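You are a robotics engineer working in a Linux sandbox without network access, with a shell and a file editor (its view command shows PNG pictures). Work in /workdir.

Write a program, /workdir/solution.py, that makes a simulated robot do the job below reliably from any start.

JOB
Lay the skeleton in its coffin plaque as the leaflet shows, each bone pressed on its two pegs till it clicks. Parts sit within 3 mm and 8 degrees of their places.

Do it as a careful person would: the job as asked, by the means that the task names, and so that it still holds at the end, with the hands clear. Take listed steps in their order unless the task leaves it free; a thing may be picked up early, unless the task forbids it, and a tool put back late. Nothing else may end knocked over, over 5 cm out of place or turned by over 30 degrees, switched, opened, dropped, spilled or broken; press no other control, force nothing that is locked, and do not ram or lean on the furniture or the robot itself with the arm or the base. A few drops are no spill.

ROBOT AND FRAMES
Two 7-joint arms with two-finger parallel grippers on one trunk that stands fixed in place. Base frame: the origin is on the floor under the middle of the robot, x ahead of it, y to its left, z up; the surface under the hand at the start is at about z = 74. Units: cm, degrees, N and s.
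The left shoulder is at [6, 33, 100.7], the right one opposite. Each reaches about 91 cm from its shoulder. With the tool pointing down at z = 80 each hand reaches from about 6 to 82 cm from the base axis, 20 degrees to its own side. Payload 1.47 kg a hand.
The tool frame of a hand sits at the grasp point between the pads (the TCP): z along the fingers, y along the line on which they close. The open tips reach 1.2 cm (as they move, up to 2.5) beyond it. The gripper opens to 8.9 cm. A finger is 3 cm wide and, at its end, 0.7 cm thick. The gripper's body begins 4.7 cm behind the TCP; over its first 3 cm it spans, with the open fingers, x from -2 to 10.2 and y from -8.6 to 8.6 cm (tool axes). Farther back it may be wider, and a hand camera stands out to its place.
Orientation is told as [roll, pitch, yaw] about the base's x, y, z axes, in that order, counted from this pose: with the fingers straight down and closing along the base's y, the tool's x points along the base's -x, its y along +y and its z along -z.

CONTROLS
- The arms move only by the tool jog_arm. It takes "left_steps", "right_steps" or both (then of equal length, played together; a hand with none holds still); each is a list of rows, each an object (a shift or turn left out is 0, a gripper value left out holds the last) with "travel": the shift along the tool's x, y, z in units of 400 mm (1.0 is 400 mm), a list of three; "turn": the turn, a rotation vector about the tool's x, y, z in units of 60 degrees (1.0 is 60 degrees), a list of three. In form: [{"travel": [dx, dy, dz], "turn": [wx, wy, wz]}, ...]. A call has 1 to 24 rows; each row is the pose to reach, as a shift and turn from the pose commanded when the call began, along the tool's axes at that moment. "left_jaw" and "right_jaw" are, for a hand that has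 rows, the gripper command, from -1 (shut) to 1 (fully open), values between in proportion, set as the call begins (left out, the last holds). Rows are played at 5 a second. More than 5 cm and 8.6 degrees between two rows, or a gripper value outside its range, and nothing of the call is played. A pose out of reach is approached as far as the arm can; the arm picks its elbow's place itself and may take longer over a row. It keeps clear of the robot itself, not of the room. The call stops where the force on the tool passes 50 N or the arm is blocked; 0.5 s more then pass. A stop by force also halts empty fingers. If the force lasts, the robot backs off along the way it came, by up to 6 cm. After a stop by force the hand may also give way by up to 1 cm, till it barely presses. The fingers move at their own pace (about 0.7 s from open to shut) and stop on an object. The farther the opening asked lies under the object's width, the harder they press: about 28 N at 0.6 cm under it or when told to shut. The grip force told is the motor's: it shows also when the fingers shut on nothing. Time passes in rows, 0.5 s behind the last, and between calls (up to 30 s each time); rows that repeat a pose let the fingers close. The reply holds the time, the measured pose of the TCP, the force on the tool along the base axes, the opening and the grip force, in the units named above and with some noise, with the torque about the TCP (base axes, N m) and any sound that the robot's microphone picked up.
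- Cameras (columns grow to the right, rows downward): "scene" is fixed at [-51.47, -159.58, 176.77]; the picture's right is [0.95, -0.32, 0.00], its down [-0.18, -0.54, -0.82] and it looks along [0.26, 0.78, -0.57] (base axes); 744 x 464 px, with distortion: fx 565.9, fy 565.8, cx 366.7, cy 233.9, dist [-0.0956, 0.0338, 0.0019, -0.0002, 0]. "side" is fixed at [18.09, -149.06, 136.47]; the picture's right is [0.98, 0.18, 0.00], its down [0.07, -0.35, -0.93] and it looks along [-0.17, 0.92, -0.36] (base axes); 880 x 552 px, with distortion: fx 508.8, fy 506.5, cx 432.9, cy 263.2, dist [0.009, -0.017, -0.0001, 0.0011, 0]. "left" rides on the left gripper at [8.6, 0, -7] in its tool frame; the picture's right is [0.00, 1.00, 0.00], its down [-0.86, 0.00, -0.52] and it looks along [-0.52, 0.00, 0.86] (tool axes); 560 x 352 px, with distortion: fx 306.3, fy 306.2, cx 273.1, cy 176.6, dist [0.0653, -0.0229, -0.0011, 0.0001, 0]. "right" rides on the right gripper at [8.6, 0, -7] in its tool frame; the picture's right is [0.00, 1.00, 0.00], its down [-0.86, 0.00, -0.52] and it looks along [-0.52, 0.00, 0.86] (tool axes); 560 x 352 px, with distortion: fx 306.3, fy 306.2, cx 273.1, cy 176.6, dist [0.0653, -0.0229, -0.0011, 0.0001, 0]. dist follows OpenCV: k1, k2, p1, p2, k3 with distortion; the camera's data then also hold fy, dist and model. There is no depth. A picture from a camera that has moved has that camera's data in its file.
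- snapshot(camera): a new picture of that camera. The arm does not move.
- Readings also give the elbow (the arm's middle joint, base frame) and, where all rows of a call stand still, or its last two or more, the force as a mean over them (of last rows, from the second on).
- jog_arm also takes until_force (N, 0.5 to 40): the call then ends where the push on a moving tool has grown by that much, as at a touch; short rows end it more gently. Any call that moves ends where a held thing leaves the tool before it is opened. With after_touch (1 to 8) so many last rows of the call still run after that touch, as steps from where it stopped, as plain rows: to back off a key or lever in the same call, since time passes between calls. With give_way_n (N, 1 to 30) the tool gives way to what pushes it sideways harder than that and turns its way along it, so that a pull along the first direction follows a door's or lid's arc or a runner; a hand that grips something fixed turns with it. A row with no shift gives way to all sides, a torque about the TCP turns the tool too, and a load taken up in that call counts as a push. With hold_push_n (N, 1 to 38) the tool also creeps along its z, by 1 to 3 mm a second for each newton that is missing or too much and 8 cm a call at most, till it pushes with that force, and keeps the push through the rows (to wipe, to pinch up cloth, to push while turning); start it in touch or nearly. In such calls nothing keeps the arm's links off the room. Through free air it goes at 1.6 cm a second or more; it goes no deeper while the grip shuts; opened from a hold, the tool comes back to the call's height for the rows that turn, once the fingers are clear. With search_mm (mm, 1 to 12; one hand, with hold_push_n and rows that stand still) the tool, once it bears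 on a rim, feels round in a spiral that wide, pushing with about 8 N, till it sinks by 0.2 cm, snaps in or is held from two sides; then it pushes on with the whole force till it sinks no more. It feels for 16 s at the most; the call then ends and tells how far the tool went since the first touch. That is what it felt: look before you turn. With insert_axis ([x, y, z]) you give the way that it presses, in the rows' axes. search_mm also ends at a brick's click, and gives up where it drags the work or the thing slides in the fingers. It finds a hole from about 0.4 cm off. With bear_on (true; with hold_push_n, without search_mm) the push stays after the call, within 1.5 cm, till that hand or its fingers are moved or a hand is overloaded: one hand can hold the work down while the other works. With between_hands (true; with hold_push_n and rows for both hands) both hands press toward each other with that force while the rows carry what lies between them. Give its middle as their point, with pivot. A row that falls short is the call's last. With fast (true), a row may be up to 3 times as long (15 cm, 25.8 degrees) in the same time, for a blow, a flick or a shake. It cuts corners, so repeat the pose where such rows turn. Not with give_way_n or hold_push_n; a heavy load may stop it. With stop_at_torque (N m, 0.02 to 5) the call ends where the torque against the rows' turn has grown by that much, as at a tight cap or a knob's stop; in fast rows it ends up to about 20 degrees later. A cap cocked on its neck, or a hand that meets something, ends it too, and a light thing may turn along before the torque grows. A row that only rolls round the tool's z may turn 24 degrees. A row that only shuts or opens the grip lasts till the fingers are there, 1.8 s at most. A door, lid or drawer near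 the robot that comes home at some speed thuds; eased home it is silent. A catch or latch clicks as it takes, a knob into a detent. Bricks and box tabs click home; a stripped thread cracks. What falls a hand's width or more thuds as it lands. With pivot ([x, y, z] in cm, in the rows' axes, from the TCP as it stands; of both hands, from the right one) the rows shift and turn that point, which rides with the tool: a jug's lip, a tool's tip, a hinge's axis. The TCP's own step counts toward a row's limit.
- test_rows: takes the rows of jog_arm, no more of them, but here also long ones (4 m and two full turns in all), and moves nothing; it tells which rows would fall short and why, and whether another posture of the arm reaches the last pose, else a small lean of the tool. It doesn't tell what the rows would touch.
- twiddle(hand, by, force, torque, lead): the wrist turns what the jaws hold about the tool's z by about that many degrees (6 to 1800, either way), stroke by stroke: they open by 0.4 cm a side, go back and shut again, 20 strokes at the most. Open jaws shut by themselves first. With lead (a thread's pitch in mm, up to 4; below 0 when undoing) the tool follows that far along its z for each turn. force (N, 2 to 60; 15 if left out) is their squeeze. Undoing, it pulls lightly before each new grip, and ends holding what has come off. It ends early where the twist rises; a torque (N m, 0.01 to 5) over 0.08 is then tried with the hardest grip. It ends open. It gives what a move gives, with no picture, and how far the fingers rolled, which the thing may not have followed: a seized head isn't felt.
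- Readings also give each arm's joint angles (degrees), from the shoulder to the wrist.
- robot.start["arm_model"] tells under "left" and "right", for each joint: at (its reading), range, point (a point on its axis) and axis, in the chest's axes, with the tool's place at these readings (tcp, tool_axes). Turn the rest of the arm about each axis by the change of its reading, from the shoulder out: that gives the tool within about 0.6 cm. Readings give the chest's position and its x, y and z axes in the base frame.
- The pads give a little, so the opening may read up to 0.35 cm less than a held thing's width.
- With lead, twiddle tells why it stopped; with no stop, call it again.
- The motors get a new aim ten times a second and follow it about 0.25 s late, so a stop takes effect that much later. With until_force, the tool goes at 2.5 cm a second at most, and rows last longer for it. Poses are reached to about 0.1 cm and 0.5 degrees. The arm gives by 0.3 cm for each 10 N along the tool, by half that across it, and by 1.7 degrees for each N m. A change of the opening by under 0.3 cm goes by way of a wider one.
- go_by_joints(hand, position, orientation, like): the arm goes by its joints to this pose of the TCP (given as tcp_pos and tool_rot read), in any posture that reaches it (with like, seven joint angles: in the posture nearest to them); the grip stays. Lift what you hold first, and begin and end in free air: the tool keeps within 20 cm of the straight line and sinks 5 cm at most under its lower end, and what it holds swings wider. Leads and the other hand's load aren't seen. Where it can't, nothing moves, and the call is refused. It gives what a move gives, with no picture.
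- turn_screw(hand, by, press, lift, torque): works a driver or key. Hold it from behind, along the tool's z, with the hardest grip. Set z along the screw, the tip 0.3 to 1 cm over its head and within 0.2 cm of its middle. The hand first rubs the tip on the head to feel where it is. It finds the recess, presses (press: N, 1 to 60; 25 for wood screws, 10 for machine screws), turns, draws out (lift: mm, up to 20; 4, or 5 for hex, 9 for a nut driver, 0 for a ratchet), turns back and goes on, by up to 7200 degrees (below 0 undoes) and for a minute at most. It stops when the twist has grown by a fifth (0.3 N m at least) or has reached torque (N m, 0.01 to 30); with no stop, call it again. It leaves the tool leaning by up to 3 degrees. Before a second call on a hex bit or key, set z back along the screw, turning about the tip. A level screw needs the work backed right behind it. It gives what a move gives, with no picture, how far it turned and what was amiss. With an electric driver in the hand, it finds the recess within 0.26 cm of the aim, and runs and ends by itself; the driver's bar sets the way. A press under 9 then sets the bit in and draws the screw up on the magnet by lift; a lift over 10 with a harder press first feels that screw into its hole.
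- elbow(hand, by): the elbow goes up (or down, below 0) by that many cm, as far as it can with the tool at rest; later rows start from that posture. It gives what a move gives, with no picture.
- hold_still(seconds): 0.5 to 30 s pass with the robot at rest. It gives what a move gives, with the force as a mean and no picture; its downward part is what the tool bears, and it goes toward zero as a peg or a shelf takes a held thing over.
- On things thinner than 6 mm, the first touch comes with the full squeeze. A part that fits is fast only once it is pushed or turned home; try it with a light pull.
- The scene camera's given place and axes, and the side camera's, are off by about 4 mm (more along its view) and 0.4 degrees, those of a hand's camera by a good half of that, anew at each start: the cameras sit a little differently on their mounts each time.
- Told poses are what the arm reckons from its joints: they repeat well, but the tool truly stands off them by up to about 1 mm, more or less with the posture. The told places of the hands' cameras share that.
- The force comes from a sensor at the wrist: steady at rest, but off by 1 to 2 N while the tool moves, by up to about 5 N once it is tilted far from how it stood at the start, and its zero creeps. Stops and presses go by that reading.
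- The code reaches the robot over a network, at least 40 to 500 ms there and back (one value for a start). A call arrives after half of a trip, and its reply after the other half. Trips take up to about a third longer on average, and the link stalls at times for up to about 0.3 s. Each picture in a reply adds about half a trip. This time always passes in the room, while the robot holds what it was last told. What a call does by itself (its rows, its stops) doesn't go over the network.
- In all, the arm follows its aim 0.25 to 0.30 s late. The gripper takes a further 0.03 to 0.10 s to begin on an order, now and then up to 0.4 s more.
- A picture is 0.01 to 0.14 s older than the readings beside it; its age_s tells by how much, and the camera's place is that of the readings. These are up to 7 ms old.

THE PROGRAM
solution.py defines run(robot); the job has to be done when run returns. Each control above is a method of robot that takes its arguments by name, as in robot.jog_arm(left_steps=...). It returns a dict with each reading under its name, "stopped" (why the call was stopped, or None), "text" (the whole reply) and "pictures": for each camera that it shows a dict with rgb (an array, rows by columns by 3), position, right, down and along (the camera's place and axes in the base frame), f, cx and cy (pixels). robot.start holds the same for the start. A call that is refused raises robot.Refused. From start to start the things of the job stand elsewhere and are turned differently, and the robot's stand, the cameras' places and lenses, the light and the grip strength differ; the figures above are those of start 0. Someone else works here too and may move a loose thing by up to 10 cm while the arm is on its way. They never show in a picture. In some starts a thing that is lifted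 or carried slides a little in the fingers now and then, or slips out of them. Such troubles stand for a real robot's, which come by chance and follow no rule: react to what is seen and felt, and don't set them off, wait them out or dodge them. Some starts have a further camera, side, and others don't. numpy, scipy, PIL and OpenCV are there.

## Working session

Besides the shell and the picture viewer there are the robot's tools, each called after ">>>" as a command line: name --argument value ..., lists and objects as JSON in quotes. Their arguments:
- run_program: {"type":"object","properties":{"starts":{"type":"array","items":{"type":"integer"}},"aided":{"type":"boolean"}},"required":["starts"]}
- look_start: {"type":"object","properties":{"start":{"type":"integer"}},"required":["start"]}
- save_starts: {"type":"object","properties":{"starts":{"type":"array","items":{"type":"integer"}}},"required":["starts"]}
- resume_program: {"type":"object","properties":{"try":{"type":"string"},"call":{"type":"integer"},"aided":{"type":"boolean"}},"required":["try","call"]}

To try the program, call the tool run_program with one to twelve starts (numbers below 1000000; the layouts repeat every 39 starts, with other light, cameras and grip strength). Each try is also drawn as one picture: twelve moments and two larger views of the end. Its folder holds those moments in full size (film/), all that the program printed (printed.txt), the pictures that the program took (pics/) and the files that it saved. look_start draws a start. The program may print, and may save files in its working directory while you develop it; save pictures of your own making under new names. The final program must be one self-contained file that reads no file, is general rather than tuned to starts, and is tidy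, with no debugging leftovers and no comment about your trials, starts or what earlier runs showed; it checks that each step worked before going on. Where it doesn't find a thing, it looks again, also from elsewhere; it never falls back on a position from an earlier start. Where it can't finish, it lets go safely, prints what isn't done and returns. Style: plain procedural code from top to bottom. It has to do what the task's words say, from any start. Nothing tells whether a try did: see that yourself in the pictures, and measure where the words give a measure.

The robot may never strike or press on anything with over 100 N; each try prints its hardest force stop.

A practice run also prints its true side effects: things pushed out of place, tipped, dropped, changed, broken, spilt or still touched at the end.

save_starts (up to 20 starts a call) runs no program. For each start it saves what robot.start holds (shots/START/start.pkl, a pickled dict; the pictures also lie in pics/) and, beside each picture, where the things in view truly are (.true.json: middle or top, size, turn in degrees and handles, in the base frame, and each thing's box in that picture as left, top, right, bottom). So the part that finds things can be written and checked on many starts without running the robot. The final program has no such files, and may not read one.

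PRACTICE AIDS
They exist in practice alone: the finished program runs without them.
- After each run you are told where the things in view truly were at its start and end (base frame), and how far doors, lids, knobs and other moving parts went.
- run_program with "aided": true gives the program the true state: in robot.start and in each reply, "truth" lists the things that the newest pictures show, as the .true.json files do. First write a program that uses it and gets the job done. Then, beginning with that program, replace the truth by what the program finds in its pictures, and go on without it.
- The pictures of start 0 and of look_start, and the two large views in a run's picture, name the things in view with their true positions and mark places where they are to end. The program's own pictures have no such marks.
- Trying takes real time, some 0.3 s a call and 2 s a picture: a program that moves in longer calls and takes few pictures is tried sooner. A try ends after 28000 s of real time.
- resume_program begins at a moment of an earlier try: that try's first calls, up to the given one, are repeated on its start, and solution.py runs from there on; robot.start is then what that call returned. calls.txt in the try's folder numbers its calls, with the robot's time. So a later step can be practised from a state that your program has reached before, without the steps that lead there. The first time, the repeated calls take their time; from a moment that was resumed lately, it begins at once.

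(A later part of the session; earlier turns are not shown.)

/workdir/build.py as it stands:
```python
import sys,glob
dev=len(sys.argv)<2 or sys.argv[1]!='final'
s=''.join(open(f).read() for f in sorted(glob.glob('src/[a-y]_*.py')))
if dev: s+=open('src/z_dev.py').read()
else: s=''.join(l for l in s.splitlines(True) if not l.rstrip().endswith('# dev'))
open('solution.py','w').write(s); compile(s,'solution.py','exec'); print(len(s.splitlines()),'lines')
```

```bash
cd /workdir; cat src/z_dev.py; cat drop_test.py; cat show.py; nproc; free -g
```

```text
# ---- dev only
import pickle as _pk, time as _tm
_DEV = {"n": 0, "truth": None, "lines": []}
_NM={'flat skeleton ribcage':'ribcage','flat skeleton skull':'skull','flat skeleton pelvis':'pelvis','thigh bone':'thigh','shin bone':'shin','flat skeleton foot':'foot','upper arm bone':'upper arm','forearm bone':'forearm','flat skeleton hand':'hand'}
def _f(a):
    if isinstance(a,(np.ndarray,)): return str(np.round(a.astype(float),2).tolist())
    if isinstance(a,(float,np.floating)): return "%.2f"%a
    if isinstance(a,dict): return " ".join("%s=%s"%(k,_f(v)) for k,v in a.items())
    if isinstance(a,(list,tuple)): return "["+",".join(_f(v) for v in a)+"]"
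    return str(a)
def log(*a):
    with open("log.txt","a") as f: f.write("#%d "%_DEV["n"]+" ".join(_f(x) for x in a)+"\n")
class _Wrap:
    def __init__(s,r,job): s.r=r; s.start=r.start; s.Refused=r.Refused; s.job=job
    def __getattr__(s,name):
        def call(**kw):
            try: out=getattr(s.r,name)(**kw)
            except s.r.Refused as e: log("REFUSED",name,str(e)); raise
            _DEV["n"]+=1
            if name=="snapshot":
                _DEV["truth"]=out.get("truth")
                j=s.job
                _pk.dump(dict(picture=out["pictures"][kw["camera"]],hand=kw["camera"],truth=out.get("truth"),now={k:v for k,v in j["now"].items() if k not in("pictures","truth")},mount=j["mount"][kw["camera"]],table=dict(j["table"]),plaque=j["plaque"],seated=list(j["seated"])),open("v%04d.pkl"%_DEV["n"],"wb"))
            else:
                extra=[l for l in out["text"].split("\n") if not l.startswith(("left","right","chest","time")) and "as much as was asked" not in l and l!="heard: snap"]
                if extra: log("NOTE",name,extra)
                with open("trace.txt","a") as f: f.write("%d %s t=%s %s"%(_DEV["n"],name,out["time"]," | ".join("%s %s %s w=%s F=%s q=%s"%(h[0],out[h+"_tcp_pos"],out[h+"_tool_rot"],out[h+"_gripper_width"],out[h+"_force"],np.round(out[h+"_joint angles"]).astype(int).tolist()) for h in SIDE if h+"_steps" in kw or kw.get("hand")==h))+" "+str(out["stopped"] or "")+" "+str(out.get("heard") or "")+"\n")
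            return out
        return call
def dev_wrap(robot,job): return _Wrap(robot,job)
def dev_survey(job,paper,views):
    pts=place(flat_frame(0,0,74,0),grid(MAP_LOW,MAP_HIGH,MAP_STEP))
    st=np.array([np.where(in_picture(v,pts)[...,None],sample(v,v["rgb"],pts),0) for v in views]).max(0)
    st[...,0]=np.where(paper>0,255,st[...,0]); st[...,1]=np.where(paper>0,st[...,1]*0.6,st[...,1])
    log("edge",find_edge(views,74,job["plaque"])); cv2.imwrite("leaflets.png",st.transpose(1,0,2)[::-1,::-1,::-1].astype(np.uint8))
def dev_held(tag,job,hand,view,kind,guess,frame,likeness):
    d=np.linalg.inv(guess)@frame
    t=[x for x in _DEV["truth"] or [] if _NM.get(x["name"])==kind and np.linalg.norm(x["centre"][:2]-frame[:2,3])<3]
    tr=[(np.array(x["centre"])+[0,0,0.55]-frame[:3,3]).round(2).tolist()+[round(wrap(2*(x["yaw"]-yaw_of(frame)))/2),x["tilt"]] for x in t]
    log(tag,kind,"like",likeness,"moved",d[:2,3],yaw_of(d),"w",opening_of(job,hand),"true",tr)
    _pk.dump(dict(tag=tag,kind=kind,guess=guess,frame=frame),open("h%04d.pkl"%_DEV["n"],"wb"))

def run(robot):
    job = {"robot": robot, "now": robot.start, "heard": "", "working": None,
           "mount": {hand: np.zeros(6) for hand in SIDE}, "table": {hand: 74.0 for hand in SIDE},
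           "obstacles": np.zeros(grid(MAP_LOW, MAP_HIGH, MAP_STEP).shape[:2]),
           "plaque": None, "bones": [], "seated": [], "setbacks": []}
    job["robot"] = dev_wrap(robot, job)
    rng=np.random.default_rng(int(abs(robot.start["left_tcp_pos"][0]*100)))
    survey(job)
    parts = [bone["frame"][:2, 3] for bone in job["bones"] if bone["likeness"] > 0.85]
    job["work area"] = cv2.convexHull(np.vstack(parts + [place(job["plaque"], PURPLE_FACE)[:, :2]]).astype(np.float32))
    k=int(rng.choice([0,2,3,5,7]))
    for slot in SLOTS[:k]:
        lay_bone(job, slot[0], [s for s in SLOTS if s[0] == slot[0] and s not in job["seated"]])
    done=0; used=[]
    order=[s[0] for s in SLOTS[k:]]; order=order[:2]+list(rng.permutation(order[2:]))
    for kind in order:
        if done>=6: break
        bs=[b for b in job["bones"] if b["kind"]==kind and b["likeness"]>0.85 and not b.get("dropped")]
        if not bs: continue
        bone=bs[0]
        lean0=rng.choice([10,10,40]); 
        opts=[(picking_cost(job,h,bone,t,lean0),h,t) for h in SIDE for t in ((0,180) if rng.random()<0.6 else (90,270))]
        opts=sorted(o for o in opts if o[0] is not None)
        if not opts: continue
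        plan=dict(bone=bone,hand=opts[0][1],turn=opts[0][2],lean=lean0,slot=None); hand=plan["hand"]
        b=look_closely(job,plan); held=pick(job,plan,b) if b else None
        if held is None: continue
        for _ in range(200):
            if done<4:
                p=place(job["plaque"],[rng.uniform(-7,7),rng.uniform(-14,6)])
                if outside_plaque(place(np.linalg.inv(job["plaque"]),p))>1: continue
            else: p=free_spots(job,None)[int(rng.integers(30))]
            lean=rng.choice([10,-25,55,70]) if lean0==10 else rng.choice([-30,-40])
            pose=np.array([p[0],p[1],74+(6.2 if lean==10 else 7.2),outward(hand,p)+rng.uniform(-80,80),lean])
            if can_stand(job,hand,pose) and all(np.linalg.norm(p[:2]-u)>7.5 for u in used): break
        travel(job,hand,raised(pose,2)); glide(job,hand,[pose]); used.append(p[:2])
        set_fingers(job,hand,opening_of(job,hand)+2.5); glide(job,hand,[raised(pose,5)])
        job["bones"].append(dict(kind=kind,frame=flat_frame(p[0],p[1],75.1,0),likeness=0.9,dropped=True))
        c=np.array([p[0],p[1],75.5]); ns=[]
        glide(job,hand,[raised(pose,5)],opening=0)
        for turn,leans in ((0,(25,35,45)),(0,(60,)),(-70,(55,45)),(-85,(-5,5,15)),(0,(-5,5,15)),(85,(-5,5,15)),(70,(55,45))):
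            v=look_at(job,hand,c,20,turn,leans); ns.append(_DEV["n"] if v else None)
        _pk.dump(dict(kind=kind,point=c,views=ns,bones=[dict(b) for b in job["bones"][:-1]],seated=list(job["seated"]),plaque=job["plaque"]),open("d%04d.pkl"%_DEV["n"],"wb"))
        log("DROP",kind,c,plan["turn"],lean0,lean,ns,[(t["centre"],t["yaw"],t["tilt"]) for t in _DEV["truth"] or [] if _NM.get(t["name"])==kind and np.linalg.norm(t["centre"][:2]-c[:2])<7])
        done+=1
    park(job,job["working"])
import pickle,numpy as np,cv2,sys
# show.py out scale cols flip files...
out,sc,cols,flip=sys.argv[1],float(sys.argv[2]),int(sys.argv[3]),int(sys.argv[4])
ims=[]
for f in sys.argv[5:]:
    if f.endswith('.pkl'):
        d=pickle.load(open(f,'rb')); p=list(d['pictures'].values())[0] if 'pictures' in d else d.get('picture',d)
        im=p['rgb'][:,:,::-1].copy()
    else: im=cv2.imread(f)
    if flip: im=im[::-1,::-1].copy()
    im=cv2.resize(im,None,fx=sc,fy=sc,interpolation=cv2.INTER_CUBIC if sc>=1 else cv2.INTER_AREA)
    cv2.putText(im,f.split('/')[-1][:-4],(5,15),0,0.5,(0,255,0),1)
    ims.append(im)
while len(ims)%cols: ims.append(ims[0]*0)
cv2.imwrite(out,np.vstack([np.hstack(ims[i:i+cols]) for i in range(0,len(ims),cols)]))
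2
               total        used        free      shared  buff/cache   available
Mem:               3           0           3           0           0           3
Swap:              0           0           0
```

```bash
cd /workdir; python3 build.py; ls runs
```

```text
1182 lines
002_start1
004_start0
005_start3
006_start3
007_start3
008_start0
009_start1
009_start2
009_start5
010_start16
010_start18
010_start2
010_start6
010_start7
010_start9
```

>>> run_program --starts '[4,8,10,11,12,13,14,15,17,19,28,33]' --aided true

```text
start 4: the program ran to its end; ended at 704 s after 316 calls; force stops 0; side effects: none; picture: runs/011_start4/film.png
truly, at the start (base frame, cm): coffin plaque middle [58.9, 2.9, 75.0], turned -96.0 degrees; flat skeleton ribcage middle [35.7, -14.4, 74.5], turned -179.0 degrees; flat skeleton skull middle [51.8, -13.9, 74.5], turned -130.0 degrees; flat skeleton pelvis middle [65.8, -13.2, 74.5], turned -103.0 degrees; thigh bone middle [39.4, 0.9, 74.5], turned 104.0 degrees; thigh bone middle [69.4, -22.6, 74.5], turned -175.0 degrees; shin bone middle [65.6, 17.4, 74.5], turned 80.0 degrees; shin bone middle [44.1, -27.3, 74.5], turned -97.0 degrees; flat skeleton foot middle [57.3, 24.2, 74.5], turned 71.0 degrees; flat skeleton foot middle [44.1, 16.7, 74.5], turned 49.0 degrees; upper arm bone middle [54.6, 16.6, 74.5], turned -99.0 degrees; upper arm bone middle [69.0, -27.8, 74.5], turned -92.0 degrees; forearm bone middle [59.2, 32.4, 74.5], turned -105.0 degrees; forearm bone middle [71.8, -11.5, 74.5], turned 178.0 degrees; flat skeleton hand middle [52.5, 33.2, 74.5], turned -19.0 degrees; flat skeleton hand middle [58.4, -21.9, 74.5], turned -102.0 degrees
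truly, at the end (base frame, cm): coffin plaque middle [58.8, 3.0, 75.0], turned -96.0 degrees; flat skeleton ribcage middle [64.3, 2.4, 75.8], turned -96.0 degrees; flat skeleton skull middle [69.4, 1.9, 75.8], turned -96.0 degrees; flat skeleton pelvis middle [60.1, 2.9, 75.8], turned -96.0 degrees; thigh bone middle [55.9, 1.5, 75.8], turned 83.0 degrees; thigh bone middle [56.3, 5.2, 75.8], turned 83.0 degrees; shin bone middle [51.4, 5.8, 75.8], turned 84.0 degrees; shin bone middle [51.0, 2.0, 75.8], turned 83.0 degrees; flat skeleton foot middle [47.2, 2.4, 75.8], turned -97.0 degrees; flat skeleton foot middle [47.7, 6.2, 75.8], turned -97.0 degrees; upper arm bone middle [65.1, 7.7, 75.8], turned -97.0 degrees; upper arm bone middle [63.9, -2.9, 75.8], turned -97.0 degrees; forearm bone middle [61.4, 8.1, 75.8], turned -97.0 degrees; forearm bone middle [60.3, -2.4, 75.8], turned -96.0 degrees; flat skeleton hand middle [58.1, 8.5, 75.8], turned -95.0 degrees; flat skeleton hand middle [57.0, -2.1, 75.8], turned -97.0 degrees
All fifteen bones have clicked on their pegs.

start 8: the program ran to its end; ended at 756 s after 457 calls; force stops 0; side effects: none; picture: runs/011_start8/film.png
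truly, at the start (base frame, cm): coffin plaque middle [65.4, 5.4, 75.0], turned -89.0 degrees; flat skeleton ribcage middle [75.6, -21.0, 74.5], turned 142.0 degrees; flat skeleton skull middle [60.3, -27.5, 74.5], turned -8.0 degrees; flat skeleton pelvis middle [71.3, -8.6, 74.5], turned -149.0 degrees; thigh bone middle [46.0, 4.4, 74.5], turned 108.0 degrees; thigh bone middle [55.8, -16.3, 74.5], turned 114.0 degrees; shin bone middle [59.4, 17.6, 74.5], turned -92.0 degrees; shin bone middle [62.6, -16.8, 74.5], turned 1.0 degrees; flat skeleton foot middle [67.0, 31.5, 74.5], turned -98.0 degrees; flat skeleton foot middle [74.5, -14.2, 74.5], turned 1.0 degrees; upper arm bone middle [53.3, 28.2, 74.5], turned 94.0 degrees; upper arm bone middle [36.2, -13.4, 74.5], turned -131.0 degrees; forearm bone middle [71.2, 18.3, 74.5], turned -149.0 degrees; forearm bone middle [49.7, -9.7, 74.5], turned -24.0 degrees; flat skeleton hand middle [63.3, -10.0, 74.5], turned 49.0 degrees; flat skeleton hand middle [56.7, -8.3, 74.5], turned -118.0 degrees
truly, at the end (base frame, cm): coffin plaque middle [66.1, 5.8, 75.0], turned -89.0 degrees; flat skeleton ribcage middle [71.6, 5.9, 75.8], turned -90.0 degrees; flat skeleton skull middle [76.7, 5.9, 75.8], turned -89.0 degrees; flat skeleton pelvis middle [67.4, 5.8, 75.8], turned -89.0 degrees; thigh bone middle [63.3, 3.8, 75.8], turned 91.0 degrees; thigh bone middle [63.3, 7.6, 75.8], turned 91.0 degrees; shin bone middle [58.4, 7.6, 75.8], turned -89.0 degrees; shin bone middle [58.4, 3.8, 75.8], turned -89.0 degrees; flat skeleton foot middle [54.6, 7.5, 75.8], turned -88.0 degrees; flat skeleton foot middle [54.7, 3.7, 75.8], turned -89.0 degrees; upper arm bone middle [71.7, 11.2, 75.8], turned 91.0 degrees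; upper arm bone middle [71.9, 0.6, 75.8], turned -89.0 degrees; forearm bone middle [68.0, 11.1, 75.8], turned -89.0 degrees; forearm bone middle [68.2, 0.5, 75.8], turned 90.0 degrees; flat skeleton hand middle [64.7, 11.0, 75.8], turned -89.0 degrees; flat skeleton hand middle [64.9, 0.5, 75.8], turned -88.0 degrees
All fifteen bones have clicked on their pegs.

start 10: the program ran to its end; ended at 685 s after 387 calls; force stops 0; side effects: none; picture: runs/011_start10/film.png
truly, at the start (base frame, cm): coffin plaque middle [70.0, 5.4, 75.0], turned -93.0 degrees; flat skeleton ribcage middle [68.0, -21.9, 74.5], turned -87.0 degrees; flat skeleton skull middle [47.1, -16.2, 74.5], turned -94.0 degrees; flat skeleton pelvis middle [75.4, -22.5, 74.5], turned 51.0 degrees; thigh bone middle [48.6, 4.1, 74.5], turned -179.0 degrees; thigh bone middle [77.2, -14.6, 74.5], turned -43.0 degrees; shin bone middle [79.6, 32.3, 74.5], turned 137.0 degrees; shin bone middle [66.0, -8.9, 74.5], turned 176.0 degrees; flat skeleton foot middle [53.2, 27.8, 74.5], turned 52.0 degrees; flat skeleton foot middle [57.8, -14.9, 74.5], turned -99.0 degrees; upper arm bone middle [61.5, 25.9, 74.5], turned -135.0 degrees; upper arm bone middle [56.8, -9.0, 74.5], turned -151.0 degrees; forearm bone middle [51.4, 21.0, 74.5], turned 127.0 degrees; forearm bone middle [85.9, -20.0, 74.5], turned -133.0 degrees; flat skeleton hand middle [73.1, 20.8, 74.5], turned -174.0 degrees; flat skeleton hand middle [59.4, -22.8, 74.5], turned -64.0 degrees
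truly, at the end (base frame, cm): coffin plaque middle [72.8, 7.4, 75.0], turned -101.0 degrees; flat skeleton ribcage middle [78.2, 6.3, 75.8], turned -101.0 degrees; flat skeleton skull middle [83.2, 5.3, 75.8], turned -101.0 degrees; flat skeleton pelvis middle [74.1, 7.1, 75.8], turned -101.0 degrees; thigh bone middle [69.7, 6.1, 75.8], turned -101.0 degrees; thigh bone middle [70.5, 9.8, 75.8], turned -102.0 degrees; shin bone middle [65.7, 10.8, 75.8], turned 79.0 degrees; shin bone middle [64.9, 7.0, 75.8], turned 78.0 degrees; flat skeleton foot middle [62.0, 11.5, 75.8], turned -102.0 degrees; flat skeleton foot middle [61.2, 7.8, 75.8], turned -102.0 degrees; upper arm bone middle [79.5, 11.5, 75.8], turned -103.0 degrees; upper arm bone middle [77.4, 1.1, 75.8], turned -101.0 degrees; forearm bone middle [75.9, 12.2, 75.8], turned 78.0 degrees; forearm bone middle [73.8, 1.8, 75.8], turned -102.0 degrees; flat skeleton hand middle [72.6, 12.8, 75.8], turned -100.0 degrees; flat skeleton hand middle [70.5, 2.5, 75.8], turned -102.0 degrees
All fifteen bones have clicked on their pegs.

start 11: the program ran to its end; ended at 539 s after 306 calls; force stops 0; side effects: none; picture: runs/011_start11/film.png
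truly, at the start (base frame, cm): coffin plaque middle [69.3, 8.7, 75.0], turned -92.0 degrees; flat skeleton ribcage middle [60.0, -14.2, 74.5], turned -112.0 degrees; flat skeleton skull middle [74.9, -22.9, 74.5], turned 64.0 degrees; flat skeleton pelvis middle [59.9, -22.5, 74.5], turned -83.0 degrees; thigh bone middle [49.2, 23.1, 74.5], turned -72.0 degrees; thigh bone middle [85.3, -23.7, 74.5], turned -37.0 degrees; shin bone middle [62.0, 23.7, 74.5], turned -77.0 degrees; shin bone middle [73.2, -15.6, 74.5], turned -61.0 degrees; flat skeleton foot middle [59.6, 37.2, 74.5], turned -148.0 degrees; flat skeleton foot middle [48.1, 9.3, 74.5], turned -144.0 degrees; upper arm bone middle [80.0, 32.3, 74.5], turned 50.0 degrees; upper arm bone middle [47.6, -6.6, 74.5], turned 78.0 degrees; forearm bone middle [68.3, 25.5, 74.5], turned 117.0 degrees; forearm bone middle [67.4, -12.6, 74.5], turned 125.0 degrees; flat skeleton hand middle [60.4, -5.2, 74.5], turned -169.0 degrees; flat skeleton hand middle [45.9, -16.8, 74.5], turned 137.0 degrees
truly, at the end (base frame, cm): coffin plaque middle [69.3, 8.7, 75.0], turned -92.0 degrees; flat skeleton ribcage middle [74.8, 8.5, 75.8], turned -92.0 degrees; flat skeleton skull middle [79.9, 8.3, 75.8], turned -92.0 degrees; flat skeleton pelvis middle [70.6, 8.7, 75.8], turned -92.0 degrees; thigh bone middle [66.5, 6.9, 75.8], turned -92.0 degrees; thigh bone middle [66.6, 10.7, 75.8], turned 87.0 degrees; shin bone middle [61.7, 10.9, 75.8], turned -92.0 degrees; shin bone middle [61.6, 7.1, 75.8], turned -92.0 degrees; flat skeleton foot middle [57.9, 11.1, 75.8], turned -93.0 degrees; flat skeleton foot middle [57.8, 7.3, 75.8], turned -92.0 degrees; upper arm bone middle [75.2, 13.8, 75.8], turned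 88.0 degrees; upper arm bone middle [74.8, 3.2, 75.8], turned 88.0 degrees; forearm bone middle [71.5, 13.9, 75.8], turned 88.0 degrees; forearm bone middle [71.1, 3.3, 75.8], turned 88.0 degrees; flat skeleton hand middle [67.8, 3.5, 75.8], turned -92.0 degrees; flat skeleton hand middle [68.2, 14.1, 75.8], turned -92.0 degrees
All fifteen bones have clicked on their pegs.

start 12: the program ran to its end; ended at 550 s after 300 calls; force stops 0; side effects: none; picture: runs/011_start12/film.png
truly, at the start (base frame, cm): coffin plaque middle [59.0, 4.0, 75.0], turned -90.0 degrees; flat skeleton ribcage middle [47.5, -20.5, 74.5], turned 6.0 degrees; flat skeleton skull middle [56.6, -9.8, 74.5], turned 162.0 degrees; flat skeleton pelvis middle [55.4, -18.1, 74.5], turned 118.0 degrees; thigh bone middle [71.0, 25.7, 74.5], turned -104.0 degrees; thigh bone middle [43.7, -11.7, 74.5], turned -171.0 degrees; shin bone middle [58.0, 21.0, 74.5], turned 151.0 degrees; shin bone middle [68.8, -12.4, 74.5], turned 164.0 degrees; flat skeleton foot middle [49.4, 27.1, 74.5], turned -88.0 degrees; flat skeleton foot middle [63.9, -16.5, 74.5], turned 82.0 degrees; upper arm bone middle [43.8, 21.5, 74.5], turned 170.0 degrees; upper arm bone middle [63.8, -23.7, 74.5], turned 84.0 degrees; forearm bone middle [37.7, 14.4, 74.5], turned 136.0 degrees; forearm bone middle [39.0, -6.2, 74.5], turned -100.0 degrees; flat skeleton hand middle [35.6, 4.7, 74.5], turned 179.0 degrees; flat skeleton hand middle [70.5, -21.2, 74.5], turned 50.0 degrees
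truly, at the end (base frame, cm): coffin plaque middle [59.0, 4.0, 75.0], turned -90.0 degrees; flat skeleton ribcage middle [64.5, 4.0, 75.8], turned -90.0 degrees; flat skeleton skull middle [69.6, 4.0, 75.8], turned -90.0 degrees; flat skeleton pelvis middle [60.3, 4.0, 75.8], turned -90.0 degrees; thigh bone middle [56.2, 5.9, 75.8], turned -90.0 degrees; thigh bone middle [56.2, 2.1, 75.8], turned -90.0 degrees; shin bone middle [51.3, 5.9, 75.8], turned 90.0 degrees; shin bone middle [51.3, 2.1, 75.8], turned 89.0 degrees; flat skeleton foot middle [47.5, 5.9, 75.8], turned -90.0 degrees; flat skeleton foot middle [47.5, 2.1, 75.8], turned -90.0 degrees; upper arm bone middle [64.7, 9.3, 75.8], turned 89.0 degrees; upper arm bone middle [64.7, -1.3, 75.8], turned 89.0 degrees; forearm bone middle [61.0, 9.3, 75.8], turned 91.0 degrees; forearm bone middle [61.0, -1.3, 75.8], turned -90.0 degrees; flat skeleton hand middle [57.7, 9.3, 75.8], turned -90.0 degrees; flat skeleton hand middle [57.6, -1.3, 75.8], turned -90.0 degrees
All fifteen bones have clicked on their pegs.

start 13: the program ran to its end; ended at 664 s after 339 calls; force stops 0; side effects: none; picture: runs/011_start13/film.png
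truly, at the start (base frame, cm): coffin plaque middle [64.0, 9.0, 75.0], turned -90.0 degrees; flat skeleton ribcage middle [70.1, -4.8, 74.5], turned -176.0 degrees; flat skeleton skull middle [59.3, -17.0, 74.5], turned 17.0 degrees; flat skeleton pelvis middle [66.8, -15.9, 74.5], turned 119.0 degrees; thigh bone middle [70.4, 24.6, 74.5], turned 57.0 degrees; thigh bone middle [55.8, -7.3, 74.5], turned -50.0 degrees; shin bone middle [61.5, 24.0, 74.5], turned -129.0 degrees; shin bone middle [78.1, -6.0, 74.5], turned -122.0 degrees; flat skeleton foot middle [76.9, 24.2, 74.5], turned 109.0 degrees; flat skeleton foot middle [80.8, -22.3, 74.5], turned 154.0 degrees; upper arm bone middle [70.1, 31.8, 74.5], turned 122.0 degrees; upper arm bone middle [56.3, -24.3, 74.5], turned -10.0 degrees; forearm bone middle [46.0, 15.8, 74.5], turned -6.0 degrees; forearm bone middle [75.1, -14.3, 74.5], turned -149.0 degrees; flat skeleton hand middle [48.2, -4.1, 74.5], turned 13.0 degrees; flat skeleton hand middle [38.6, -5.7, 74.5], turned 126.0 degrees
truly, at the end (base frame, cm): coffin plaque middle [64.3, 8.9, 75.0], turned -90.0 degrees; flat skeleton ribcage middle [69.8, 8.8, 75.8], turned -90.0 degrees; flat skeleton skull middle [74.9, 8.8, 75.8], turned -90.0 degrees; flat skeleton pelvis middle [65.6, 8.9, 75.8], turned -90.0 degrees; thigh bone middle [61.5, 10.8, 75.8], turned 89.0 degrees; thigh bone middle [61.5, 7.0, 75.8], turned -90.0 degrees; shin bone middle [56.6, 10.8, 75.8], turned -90.0 degrees; shin bone middle [56.6, 7.0, 75.8], turned -90.0 degrees; flat skeleton foot middle [52.8, 7.0, 75.8], turned -90.0 degrees; flat skeleton foot middle [52.8, 10.8, 75.8], turned -90.0 degrees; upper arm bone middle [70.0, 14.1, 75.8], turned 90.0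 degrees; upper arm bone middle [70.0, 3.5, 75.8], turned 90.0 degrees; forearm bone middle [66.3, 14.2, 75.8], turned 89.0 degrees; forearm bone middle [66.3, 3.6, 75.8], turned -91.0 degrees; flat skeleton hand middle [63.0, 14.2, 75.8], turned -91.0 degrees; flat skeleton hand middle [62.9, 3.6, 75.8], turned -90.0 degrees
All fifteen bones have clicked on their pegs.

start 14: the program ran to its end; ended at 590 s after 319 calls; force stops 0; side effects: none; picture: runs/011_start14/film.png
truly, at the start (base frame, cm): coffin plaque middle [59.7, 13.1, 75.0], turned -93.0 degrees; flat skeleton ribcage middle [56.6, -10.5, 74.5], turned -51.0 degrees; flat skeleton skull middle [33.8, 0.4, 74.5], turned 43.0 degrees; flat skeleton pelvis middle [68.5, -2.6, 74.5], turned -42.0 degrees; thigh bone middle [39.9, 33.4, 74.5], turned -82.0 degrees; thigh bone middle [35.5, -13.6, 74.5], turned 83.0 degrees; shin bone middle [58.1, 32.6, 74.5], turned 81.0 degrees; shin bone middle [52.3, 29.2, 74.5], turned -8.0 degrees; flat skeleton foot middle [43.1, 26.8, 74.5], turned 106.0 degrees; flat skeleton foot middle [52.9, -2.1, 74.5], turned 40.0 degrees; upper arm bone middle [61.5, 42.4, 74.5], turned 33.0 degrees; upper arm bone middle [46.5, -6.0, 74.5], turned 9.0 degrees; forearm bone middle [53.2, 39.4, 74.5], turned 49.0 degrees; forearm bone middle [66.7, -13.6, 74.5], turned -162.0 degrees; flat skeleton hand middle [70.2, 28.3, 74.5], turned 169.0 degrees; flat skeleton hand middle [37.3, 13.3, 74.5], turned -57.0 degrees
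truly, at the end (base frame, cm): coffin plaque middle [59.7, 13.1, 75.0], turned -93.0 degrees; flat skeleton ribcage middle [65.2, 12.8, 75.8], turned -93.0 degrees; flat skeleton skull middle [70.3, 12.5, 75.8], turned -93.0 degrees; flat skeleton pelvis middle [61.0, 13.0, 75.8], turned -93.0 degrees; thigh bone middle [57.0, 15.1, 75.8], turned -93.0 degrees; thigh bone middle [56.8, 11.3, 75.8], turned 87.0 degrees; shin bone middle [51.9, 11.6, 75.8], turned 87.0 degrees; shin bone middle [52.1, 15.3, 75.8], turned 87.0 degrees; flat skeleton foot middle [48.3, 15.5, 75.8], turned -92.0 degrees; flat skeleton foot middle [48.1, 11.7, 75.8], turned -93.0 degrees; upper arm bone middle [65.7, 18.1, 75.8], turned 87.0 degrees; upper arm bone middle [65.1, 7.5, 75.8], turned -93.0 degrees; forearm bone middle [62.0, 18.2, 75.8], turned 87.0 degrees; forearm bone middle [61.4, 7.7, 75.8], turned 87.0 degrees; flat skeleton hand middle [58.7, 18.4, 75.8], turned -92.0 degrees; flat skeleton hand middle [58.1, 7.8, 75.8], turned -93.0 degrees
All fifteen bones have clicked on their pegs.

start 15: the program ran to its end; ended at 656 s after 360 calls; force stops 0; side effects: none; picture: runs/011_start15/film.png
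truly, at the start (base frame, cm): coffin plaque middle [70.2, 12.3, 75.0], turned -87.0 degrees; flat skeleton ribcage middle [79.5, -3.0, 74.5], turned -107.0 degrees; flat skeleton skull middle [65.6, -17.1, 74.5], turned -27.0 degrees; flat skeleton pelvis middle [43.3, -3.0, 74.5], turned -100.0 degrees; thigh bone middle [55.7, 26.9, 74.5], turned 160.0 degrees; thigh bone middle [83.3, -11.9, 74.5], turned 159.0 degrees; shin bone middle [63.6, 35.0, 74.5], turned 84.0 degrees; shin bone middle [47.3, 6.0, 74.5], turned 23.0 degrees; flat skeleton foot middle [70.8, 36.9, 74.5], turned -73.0 degrees; flat skeleton foot middle [69.1, -0.4, 74.5], turned 60.0 degrees; upper arm bone middle [81.1, 33.0, 74.5], turned -22.0 degrees; upper arm bone middle [62.9, -9.9, 74.5], turned 163.0 degrees; forearm bone middle [70.8, 29.4, 74.5], turned -125.0 degrees; forearm bone middle [56.0, -8.2, 74.5], turned 140.0 degrees; flat skeleton hand middle [61.3, 29.4, 74.5], turned 71.0 degrees; flat skeleton hand middle [60.9, -3.4, 74.5], turned -163.0 degrees
truly, at the end (base frame, cm): coffin plaque middle [70.4, 12.3, 75.0], turned -87.0 degrees; flat skeleton ribcage middle [75.8, 12.5, 75.8], turned -87.0 degrees; flat skeleton skull middle [80.9, 12.8, 75.8], turned -87.0 degrees; flat skeleton pelvis middle [71.7, 12.3, 75.8], turned -87.0 degrees; thigh bone middle [67.5, 14.0, 75.8], turned 93.0 degrees; thigh bone middle [67.6, 10.2, 75.8], turned -88.0 degrees; shin bone middle [62.6, 13.8, 75.8], turned 93.0 degrees; shin bone middle [62.7, 10.0, 75.8], turned 93.0 degrees; flat skeleton foot middle [58.8, 13.7, 75.8], turned -88.0 degrees; flat skeleton foot middle [59.0, 9.9, 75.8], turned -87.0 degrees; upper arm bone middle [75.8, 17.8, 75.8], turned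 92.0 degrees; upper arm bone middle [76.3, 7.2, 75.8], turned -88.0 degrees; forearm bone middle [72.1, 17.7, 75.8], turned -88.0 degrees; forearm bone middle [72.6, 7.1, 75.8], turned -88.0 degrees; flat skeleton hand middle [68.8, 17.5, 75.8], turned -87.0 degrees; flat skeleton hand middle [69.3, 6.9, 75.8], turned -87.0 degrees
All fifteen bones have clicked on their pegs.

start 17: the program ran to its end; ended at 715 s after 357 calls; force stops 0; side effects: none; picture: runs/011_start17/film.png
truly, at the start (base frame, cm): coffin plaque middle [69.3, 12.9, 75.0], turned -89.0 degrees; flat skeleton ribcage middle [42.0, 1.3, 74.5], turned -26.0 degrees; flat skeleton skull middle [50.3, -12.9, 74.5], turned 58.0 degrees; flat skeleton pelvis middle [59.2, -19.9, 74.5], turned 45.0 degrees; thigh bone middle [52.3, 29.4, 74.5], turned -1.0 degrees; thigh bone middle [68.6, -12.9, 74.5], turned 125.0 degrees; shin bone middle [68.5, 35.2, 74.5], turned -43.0 degrees; shin bone middle [67.4, 26.7, 74.5], turned -134.0 degrees; flat skeleton foot middle [61.8, 27.8, 74.5], turned 69.0 degrees; flat skeleton foot middle [58.4, 0.5, 74.5], turned -125.0 degrees; upper arm bone middle [88.6, 37.6, 74.5], turned 136.0 degrees; upper arm bone middle [49.2, 17.7, 74.5], turned -77.0 degrees; forearm bone middle [60.8, 44.8, 74.5], turned -128.0 degrees; forearm bone middle [76.5, -16.0, 74.5], turned 104.0 degrees; flat skeleton hand middle [80.1, 28.4, 74.5], turned 123.0 degrees; flat skeleton hand middle [58.9, -5.5, 74.5], turned 168.0 degrees
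truly, at the end (base frame, cm): coffin plaque middle [70.6, 15.8, 75.0], turned -89.0 degrees; flat skeleton ribcage middle [76.1, 15.9, 75.8], turned -89.0 degrees; flat skeleton skull middle [81.2, 15.9, 75.8], turned -89.0 degrees; flat skeleton pelvis middle [71.9, 15.8, 75.8], turned -89.0 degrees; thigh bone middle [67.7, 17.6, 75.8], turned -89.0 degrees; thigh bone middle [67.8, 13.8, 75.8], turned 91.0 degrees; shin bone middle [62.9, 13.8, 75.8], turned -89.0 degrees; shin bone middle [62.8, 17.6, 75.8], turned -89.0 degrees; flat skeleton foot middle [59.1, 17.5, 75.8], turned -89.0 degrees; flat skeleton foot middle [59.1, 13.7, 75.8], turned -90.0 degrees; upper arm bone middle [76.3, 10.6, 75.8], turned 91.0 degrees; upper arm bone middle [76.2, 21.2, 75.8], turned -89.0 degrees; forearm bone middle [72.5, 21.1, 75.8], turned -88.0 degrees; forearm bone middle [72.6, 10.5, 75.8], turned 91.0 degrees; flat skeleton hand middle [69.2, 21.1, 75.8], turned -89.0 degrees; flat skeleton hand middle [69.3, 10.5, 75.8], turned -89.0 degrees
All fifteen bones have clicked on their pegs.

start 19: the program ran to its end; ended at 637 s after 338 calls; force stops 0; side effects: none; picture: runs/011_start19/film.png
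truly, at the start (base frame, cm): coffin plaque middle [64.0, 9.0, 75.0], turned -90.0 degrees; flat skeleton ribcage middle [45.2, -14.9, 74.5], turned -49.0 degrees; flat skeleton skull middle [54.1, -18.6, 74.5], turned 120.0 degrees; flat skeleton pelvis middle [62.5, -21.6, 74.5], turned -46.0 degrees; thigh bone middle [54.5, 22.1, 74.5], turned -66.0 degrees; thigh bone middle [62.9, -3.0, 74.5], turned -100.0 degrees; shin bone middle [70.9, 33.3, 74.5], turned 31.0 degrees; shin bone middle [64.8, -9.2, 74.5], turned -127.0 degrees; flat skeleton foot middle [70.0, 25.6, 74.5], turned 6.0 degrees; flat skeleton foot middle [46.2, 15.4, 74.5], turned 31.0 degrees; upper arm bone middle [63.4, 37.0, 74.5], turned -147.0 degrees; upper arm bone middle [42.3, 1.8, 74.5], turned 79.0 degrees; forearm bone middle [47.3, 28.6, 74.5], turned 75.0 degrees; forearm bone middle [85.5, 25.0, 74.5], turned 160.0 degrees; flat skeleton hand middle [53.7, 31.7, 74.5], turned 62.0 degrees; flat skeleton hand middle [73.4, -6.9, 74.5], turned 60.0 degrees
truly, at the end (base frame, cm): coffin plaque middle [64.0, 8.0, 75.0], turned -88.0 degrees; flat skeleton ribcage middle [69.5, 8.2, 75.8], turned -87.0 degrees; flat skeleton skull middle [74.6, 8.4, 75.8], turned -88.0 degrees; flat skeleton pelvis middle [65.3, 8.1, 75.8], turned -87.0 degrees; thigh bone middle [61.1, 9.8, 75.8], turned -88.0 degrees; thigh bone middle [61.3, 6.0, 75.8], turned -88.0 degrees; shin bone middle [56.2, 9.6, 75.8], turned 92.0 degrees; shin bone middle [56.4, 5.8, 75.8], turned -88.0 degrees; flat skeleton foot middle [52.5, 9.5, 75.8], turned -88.0 degrees; flat skeleton foot middle [52.6, 5.7, 75.8], turned -87.0 degrees; upper arm bone middle [69.5, 13.5, 75.8], turned -88.0 degrees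; upper arm bone middle [69.9, 2.9, 75.8], turned 92.0 degrees; forearm bone middle [65.8, 13.4, 75.8], turned 91.0 degrees; forearm bone middle [66.2, 2.8, 75.8], turned -88.0 degrees; flat skeleton hand middle [62.9, 2.7, 75.8], turned -88.0 degrees; flat skeleton hand middle [62.5, 13.3, 75.8], turned -88.0 degrees
All fifteen bones have clicked on their pegs.

start 28: the program ran to its end; ended at 666 s after 339 calls; force stops 0; side effects: none; picture: runs/011_start28/film.png
truly, at the start (base frame, cm): coffin plaque middle [64.0, -1.0, 75.0], turned -90.0 degrees; flat skeleton ribcage middle [58.7, -25.0, 74.5], turned 75.0 degrees; flat skeleton skull middle [57.1, -33.2, 74.5], turned -45.0 degrees; flat skeleton pelvis middle [76.6, -25.1, 74.5], turned -66.0 degrees; thigh bone middle [58.4, 22.4, 74.5], turned -57.0 degrees; thigh bone middle [47.8, -20.4, 74.5], turned -147.0 degrees; shin bone middle [49.7, 23.0, 74.5], turned 42.0 degrees; shin bone middle [60.3, -13.8, 74.5], turned -22.0 degrees; flat skeleton foot middle [44.4, 8.4, 74.5], turned 122.0 degrees; flat skeleton foot middle [70.1, 15.9, 74.5], turned 169.0 degrees; upper arm bone middle [84.7, 20.6, 74.5], turned -8.0 degrees; upper arm bone middle [42.9, -4.1, 74.5], turned 79.0 degrees; forearm bone middle [65.2, 18.2, 74.5], turned 26.0 degrees; forearm bone middle [42.2, 3.1, 74.5], turned -124.0 degrees; flat skeleton hand middle [77.6, 11.4, 74.5], turned -163.0 degrees; flat skeleton hand middle [40.4, -16.9, 74.5], turned 61.0 degrees
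truly, at the end (base frame, cm): coffin plaque middle [64.3, -0.8, 75.0], turned -90.0 degrees; flat skeleton ribcage middle [69.8, -0.8, 75.8], turned -90.0 degrees; flat skeleton skull middle [74.9, -0.8, 75.8], turned -90.0 degrees; flat skeleton pelvis middle [65.6, -0.8, 75.8], turned -90.0 degrees; thigh bone middle [61.5, 1.1, 75.8], turned -90.0 degrees; thigh bone middle [61.5, -2.7, 75.8], turned -90.0 degrees; shin bone middle [56.6, 1.1, 75.8], turned 90.0 degrees; shin bone middle [56.6, -2.7, 75.8], turned 90.0 degrees; flat skeleton foot middle [52.8, -2.7, 75.8], turned -90.0 degrees; flat skeleton foot middle [52.8, 1.1, 75.8], turned -90.0 degrees; upper arm bone middle [70.0, -6.1, 75.8], turned -90.0 degrees; upper arm bone middle [70.0, 4.5, 75.8], turned 90.0 degrees; forearm bone middle [66.3, -6.1, 75.8], turned 90.0 degrees; forearm bone middle [66.3, 4.5, 75.8], turned -90.0 degrees; flat skeleton hand middle [62.9, 4.5, 75.8], turned -90.0 degrees; flat skeleton hand middle [63.0, -6.1, 75.8], turned -90.0 degrees
All fifteen bones have clicked on their pegs.

start 33: the program ran to its end; ended at 957 s after 473 calls; force stops 0; side effects: none; picture: runs/011_start33/film.png
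truly, at the start (base frame, cm): coffin plaque middle [56.2, 13.5, 75.0], turned 176.0 degrees; flat skeleton ribcage middle [34.8, -15.0, 74.5], turned 165.0 degrees; flat skeleton skull middle [38.0, 6.2, 74.5], turned 81.0 degrees; flat skeleton pelvis middle [69.5, -11.1, 74.5], turned -9.0 degrees; thigh bone middle [66.2, 32.6, 74.5], turned -140.0 degrees; thigh bone middle [78.4, -16.1, 74.5], turned 29.0 degrees; shin bone middle [48.9, 32.0, 74.5], turned -20.0 degrees; shin bone middle [34.1, 14.4, 74.5], turned -161.0 degrees; flat skeleton foot middle [59.9, 31.0, 74.5], turned 68.0 degrees; flat skeleton foot middle [61.7, -17.7, 74.5], turned -8.0 degrees; upper arm bone middle [34.9, 23.7, 74.5], turned -72.0 degrees; upper arm bone middle [69.6, -3.1, 74.5], turned -27.0 degrees; forearm bone middle [41.8, 12.8, 74.5], turned -131.0 degrees; forearm bone middle [37.1, -6.0, 74.5], turned 120.0 degrees; flat skeleton hand middle [69.2, 40.9, 74.5], turned -132.0 degrees; flat skeleton hand middle [57.3, -9.4, 74.5], turned -33.0 degrees
truly, at the end (base frame, cm): coffin plaque middle [56.2, 13.1, 75.0], turned 180.0 degrees; flat skeleton ribcage middle [56.2, 7.6, 75.8], turned 180.0 degrees; flat skeleton skull middle [56.2, 2.5, 75.8], turned 180.0 degrees; flat skeleton pelvis middle [69.5, -11.1, 74.5], turned -9.0 degrees; thigh bone middle [58.1, 15.9, 75.8], turned 180.0 degrees; thigh bone middle [54.3, 15.9, 75.8], turned 179.0 degrees; shin bone middle [58.2, 20.8, 75.8], turned 180.0 degrees; shin bone middle [54.4, 20.8, 75.8], turned 180.0 degrees; flat skeleton foot middle [54.4, 24.6, 75.8], turned 180.0 degrees; flat skeleton foot middle [58.2, 24.6, 75.8], turned 180.0 degrees; upper arm bone middle [50.9, 7.4, 75.8], turned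 -1.0 degrees; upper arm bone middle [61.5, 7.4, 75.8], turned -1.0 degrees; forearm bone middle [50.9, 11.1, 75.8], turned -180.0 degrees; forearm bone middle [61.5, 11.1, 75.8], turned -180.0 degrees; flat skeleton hand middle [50.9, 14.4, 75.8], turned 180.0 degrees; flat skeleton hand middle [61.5, 14.4, 75.8], turned -180.0 degrees
Not laid: pelvis
```

```bash
cd /workdir; for s in 4 8 10 11 12 13 14 15 17 19 28 33; do echo "=== $s"; f=runs/011_start$s/log.txt; grep -c "PLAN" $f; grep -E "LOST|travel short|REFUSED|not there|not seen|calibrate|touch False|held thing" $f | cut -c1-260; grep pressed $f | grep -v snap | cut -c1-200; done
```

```text
=== 4
18
#32 calibrate right [14,26,22,28,27] [0.24, 0.06, 0.02, 0.14, 0.05, 0.08, 58.87, 2.88, 73.97, -96.17] felt 74.00 res 0.13 0.29
#44 calibrate left [20,27,30,23,23] [-0.13, -0.21, 0.08, -0.26, 0.69, -0.25, 58.93, 2.89, 73.95, -96.06] felt 74.08 res 0.32 0.82
=== 8
22
#32 calibrate right [8,30,12,21,29,25] [0.14, 0.43, -0.04, 0.48, 0.07, -0.01, 65.46, 5.36, 74.08, -89.34] felt 74.07 res 0.20 0.44
#44 calibrate left [14,30,13,29,22,23] [0.03, 0.02, 0.03, 0.27, 0.39, -0.1, 65.43, 5.47, 73.97, -89.28] felt 74.00 res 0.13 0.35
#234 close look: not there thigh [44.0, 0.0, 75.17] [[thigh,0.88]]
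#138 pressed [-0.1, 0.08, 0.5, 0.16, 0.12] [-0.90,-0.20,-0.20]  5.40
#143 pressed [0.04, 0.03, 0.68, 0.07, -0.08] [-0.20,0.00,0.50]  5.40
#148 pressed [0.07, 0.0, 0.69, -0.06, -0.08] [-0.30,-0.40,0.30]  5.40
#153 pressed [0.09, 0.05, 0.68, -0.03, 0.02] [-0.40,-0.20,0.40]  5.40
#186 pressed [0.08, -0.01, 0.66, 0.12, 0.15] [-0.40,0.60,0.70]  1.44
#205 pressed [0.08, 0.07, 0.63, 0.22, 0.01] [-0.30,0.20,0.70]  1.40
#210 pressed [0.12, 0.04, 0.62, -0.16, 0.11] [-0.50,-0.10,0.60]  1.36
#216 pressed [-0.0, 0.07, 0.61, -0.15, -0.29] [0.10,0.10,0.00]  1.36
#226 pressed [0.1, 0.0, 0.61, 0.1, 0.11] [-0.30,0.20,1.20]  1.36
#260 pressed [0.11, 0.1, 0.63, 0.17, 0.12] [-0.50,0.20,0.00]  1.84
#265 pressed [0.09, 0.04, 0.66, -0.0, 0.02] [0.00,0.20,0.30]  1.84
#270 pressed [0.06, 0.07, 0.67, -0.18, 0.22] [-0.40,0.30,0.00]  1.84
#335 pressed [0.05, 0.12, 0.66, -0.1, 0.07] [-0.70,-0.10,0.50]  1.88
#341 pressed [0.1, 0.03, 0.67, 0.12, 0.27] [0.00,-0.30,0.50]  1.84
#346 pressed [0.0, 0.03, 0.67, 0.06, -0.03] [0.10,0.00,0.40]  1.84
#352 pressed [0.03, -0.03, 0.67, 0.15, -0.03] [0.10,0.50,0.10]  1.84
#372 pressed [0.08, 0.01, 0.7, -0.25, 0.29] [-0.80,-0.10,0.00]  1.88
=== 10
21
#32 calibrate right [28,14,21,29,27] [0.11, -0.1, -0.13, 0.24, -0.1, -0.04, 69.91, 5.36, 73.94, -93.18] felt 73.97 res 0.08 0.24
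#44 calibrate left [28,15,30,25,22] [0.11, -0.05, 0.39, -0.12, -0.07, 0.04, 69.95, 5.45, 73.99, -93.2] felt 73.96 res 0.11 0.36
#162 pegs not seen [4.0]
#176 pegs not seen [1.0, 2.0, 3.0]
#289 NOTE jog_arm [stopped in row 4 (left hand): the held thing left the tool; the commanded pose is now the measured one]
#289 travel short left 0 [72.0, 2.27, 80.31, -12.97, 17.96] True [60.13, -5.62, 80.3, -50.27, 18.0] stopped in row 4 (left hand): the held thing left the tool; the commanded pose is now the measured one [17.50,40.30,19.60,96.60,-14.40,28.30,-7.80]
#289 LOST time: 518.6
stopped in row 4 (left hand): the held thing left the tool; the commanded pose is now the measured one
#173 pressed [-0.01, 0.02, 1.26, 0.06, -0.2] [0.80,-0.40,0.60]  1.82
#182 pressed [0.01, 0.04, 1.29, -0.09, -0.1] [-0.40,0.00,1.10]  1.82
=== 11
18
#32 calibrate right [28,14,22,28,27] [0.05, 0.14, -0.09, -0.02, 0.1, -0.01, 69.28, 8.65, 74.03, -92.12] felt 74.03 res 0.07 0.18
#44 calibrate left [10,28,15,30,26,23] [0.0, 0.12, -0.4, 0.04, 0.08, 0.14, 69.32, 8.7, 74.02, -92.18] felt 74.05 res 0.10 0.24
#94 close look: not there pelvis [59.91, -22.5, 75.13] [[pelvis,0.90]]
=== 12
18
#32 calibrate right [12,27,21,28,27] [-0.18, 0.13, 0.16, -0.07, 0.39, 0.14, 58.99, 3.92, 73.96, -90.06] felt 74.02 res 0.17 0.37
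#44 calibrate left [20,27,29,21,25] [0.06, -0.02, -0.26, -0.04, -0.08, 0.19, 58.93, 3.95, 73.87, -90.18] felt 73.92 res 0.22 0.63
#188 close look: not there foot [63.75, -16.58, 75.02] [[upper arm,0.95]]
#268 close look: not there hand [35.54, 4.73, 75.02] [[hand,0.92]]
=== 13
20
#32 calibrate right [8,30,10,21,28,27] [-0.18, 0.11, -0.09, 0.06, 0.21, 0.02, 63.97, 9.03, 73.97, -89.98] felt 73.99 res 0.09 0.24
#44 calibrate left [14,30,10,30,26,23] [-0.14, -0.03, -0.37, 0.18, 0.1, -0.05, 64.01, 8.94, 74.02, -90.09] felt 74.01 res 0.14 0.38
=== 14
17
#11 travel short left 0 [66.48, 33.98, 92.91, -0.0, 53.0] True [66.46, 34.05, 92.93, -0.08, 52.9] None [-156.70,-17.40,147.60,133.60,-29.10,-25.10,29.40]
#35 calibrate right [13,28,23,28,28] [-0.06, -0.18, -0.04, 0.17, 0.06, -0.14, 59.69, 13.14, 73.92, -92.66] felt 74.04 res 0.27 0.81
#47 calibrate left [19,28,27,26,22] [0.08, -0.07, 0.39, 0.0, -0.02, -0.09, 59.69, 13.16, 74.05, -92.6] felt 74.04 res 0.18 0.38
=== 15
22
#32 calibrate right [28,15,22,28,27] [-0.13, -0.03, 0.03, -0.04, 0.16, -0.11, 70.2, 12.32, 73.98, -87.16] felt 74.00 res 0.13 0.38
#44 calibrate left [28,17,29,24,22] [0.19, 0.06, 0.27, 0.07, 0.01, 0.02, 70.3, 12.27, 73.99, -87.21] felt 74.03 res 0.19 0.43
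#90 close look: not there skull [52.0, -2.0, 75.1] [[forearm,0.96],[skull,0.86]]
#255 travel short left 0 [78.23, 34.26, 82.02, -22.78, 16.0] True [78.2, 34.23, 81.9, -22.7, 16.0] None [-155.10,-59.80,133.60,69.80,56.20,56.70,-51.60]
=== 17
21
#11 travel short left 0 [66.48, 34.25, 92.91, 0.0, 53.0] True [66.43, 34.24, 92.85, -0.16, 52.8] None [-161.20,-16.70,152.50,133.90,-27.00,-24.70,26.30]
#35 calibrate right [28,15,22,28,27] [-0.21, -0.01, -0.2, -0.11, -0.09, 0.13, 69.24, 12.83, 73.99, -89.0] felt 74.00 res 0.09 0.20
#47 calibrate left [28,15,30,26,22] [-0.22, 0.06, -0.35, -0.03, 0.02, 0.21, 69.36, 12.84, 74.06, -88.98] felt 74.04 res 0.13 0.41
#58 pegs not seen [22.0]
#264 close look: not there upper arm [46.0, 0.0, 75.14] [[upper arm,0.93]]
=== 19
19
#32 calibrate right [8,30,11,20,20,25] [0.08, 0.17, -0.55, -0.12, 0.26, -0.05, 64.08, 9.03, 73.99, -89.91] felt 74.02 res 0.15 0.39
#44 calibrate left [14,30,11,30,23,23] [0.17, -0.08, -0.23, -0.16, 0.3, -0.07, 64.13, 8.89, 74.09, -89.83] felt 74.14 res 0.23 0.71
=== 28
18
#32 calibrate right [9,30,10,17,19,19] [0.07, 0.05, -0.68, 0.12, 0.38, 0.07, 64.01, -1.07, 73.92, -90.09] felt 73.96 res 0.14 0.35
#44 calibrate left [14,30,12,29,21,25] [0.09, -0.02, -0.28, -0.33, -0.15, -0.01, 64.06, -0.87, 73.99, -89.91] felt 73.99 res 0.11 0.35
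#91 pressed [0.01, 0.0, 0.6, -0.1, 0.33] [-0.50,0.10,-0.20]  4.20
#97 pressed [0.02, -0.03, 0.57, 0.39, 0.03] [-0.60,-0.10,-0.60]  4.20
#119 pressed [0.01, 0.03, 0.71, -0.17, -0.03] [-0.70,-0.20,0.40]  5.40
=== 33
31
#11 travel short left 0 [66.48, 34.63, 92.91, 0.0, 53.0] True [66.55, 34.6, 92.92, -0.36, 53.3] None [-167.50,-16.30,159.30,134.30,-23.40,-25.10,21.40]
#35 calibrate right [16,25,29,22,26] [-0.02, 0.07, -0.21, -0.14, 0.24, 0.16, 56.26, 13.53, 74.02, 176.44] felt 74.06 res 0.11 0.28
#44 travel short left 0 [56.9, 18.28, 80.85, -93.54, 10.0] True [56.85, 18.32, 80.94, -93.58, 10.2] None [17.90,51.20,-14.40,69.30,-155.60,-61.60,83.20]
#50 calibrate left [20,26,21,26,30] [0.01, 0.52, -0.08, 0.17, -0.16, -0.24, 56.16, 13.54, 74.03, 176.66] felt 73.97 res 0.19 0.43
#83 close look: not there pelvis [69.56, -11.04, 75.16] []
#87 close look: not there pelvis [69.54, -11.06, 75.16] []
#91 close look: not there pelvis [69.53, -11.04, 75.16] []
#95 close look: not there pelvis [69.54, -11.06, 75.16] []
#99 close look: not there pelvis [69.53, -11.06, 75.16] []
#103 close look: not there pelvis [69.53, -11.06, 75.16] []
#107 close look: not there pelvis [69.54, -11.04, 75.16] []
#111 close look: not there pelvis [69.55, -11.07, 75.16] []
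#115 close look: not there pelvis [69.56, -11.05, 75.16] []
#119 close look: not there pelvis [69.54, -11.06, 75.16] []
#123 close look: not there pelvis [69.53, -11.06, 75.16] []
#127 close look: not there pelvis [69.53, -11.06, 75.16] []
#455 travel short left 0 [66.51, 43.22, 81.94, -41.87, 10.0] True [66.64, 43.23, 82.0, -42.2, 9.8] None [-156.10,-43.50,134.70,94.70,47.10,55.30,-82.20]
#143 pressed [0.08, -0.01, 0.81, 0.11, -0.14] [-0.40,0.20,0.20]  1.36
#148 pressed [0.12, 0.01, 0.82, -0.12, -0.04] [-0.40,-0.10,0.60]  1.36
#153 pressed [0.1, 0.02, 0.82, 0.22, 0.06] [-0.10,0.60,0.60]  1.36
#235 pressed [0.03, -0.08, 0.02, -0.09, -0.06] [-0.30,-0.50,1.20]  1.99
#240 pressed [0.04, -0.03, 0.12, 0.03, -0.26] [-0.40,-0.10,-0.60]  1.99
#246 pressed [0.02, 0.13, 0.01, -0.02, 0.34] [-2.40,2.00,1.80]  1.99
#251 pressed [0.04, 0.16, 0.0, 0.0, 0.24] [0.60,1.60,0.90]  1.99
#271 pressed [0.0, -0.05, 0.87, -0.3, 0.16] [-0.40,-0.20,0.10]  1.99
#276 pressed [0.07, -0.02, 0.86, -0.11, -0.04] [-0.20,0.00,0.80]  1.99
#281 pressed [0.09, -0.01, 0.87, 0.14, 0.26] [0.00,0.30,0.70]  1.99
#286 pressed [0.08, 0.04, 0.87, 0.05, 0.26] [0.00,-0.20,0.90]  1.99
#336 pressed [0.1, -0.01, 0.78, -0.13, 0.01] [-0.30,-0.20,0.60]  1.99
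#341 pressed [0.08, 0.01, 0.79, 0.08, 0.01] [-0.20,-0.10,0.40]  1.99
#348 pressed [0.07, 0.01, 0.77, 0.16, 0.21] [0.20,0.10,0.30]  1.99
#353 pressed [0.07, 0.0, 0.71, 0.14, 0.01] [-0.20,0.30,0.40]  1.99
#447 pressed [0.11, 0.01, 0.87, -0.32, 0.2] [-0.30,-0.40,0.30]  2.18
```

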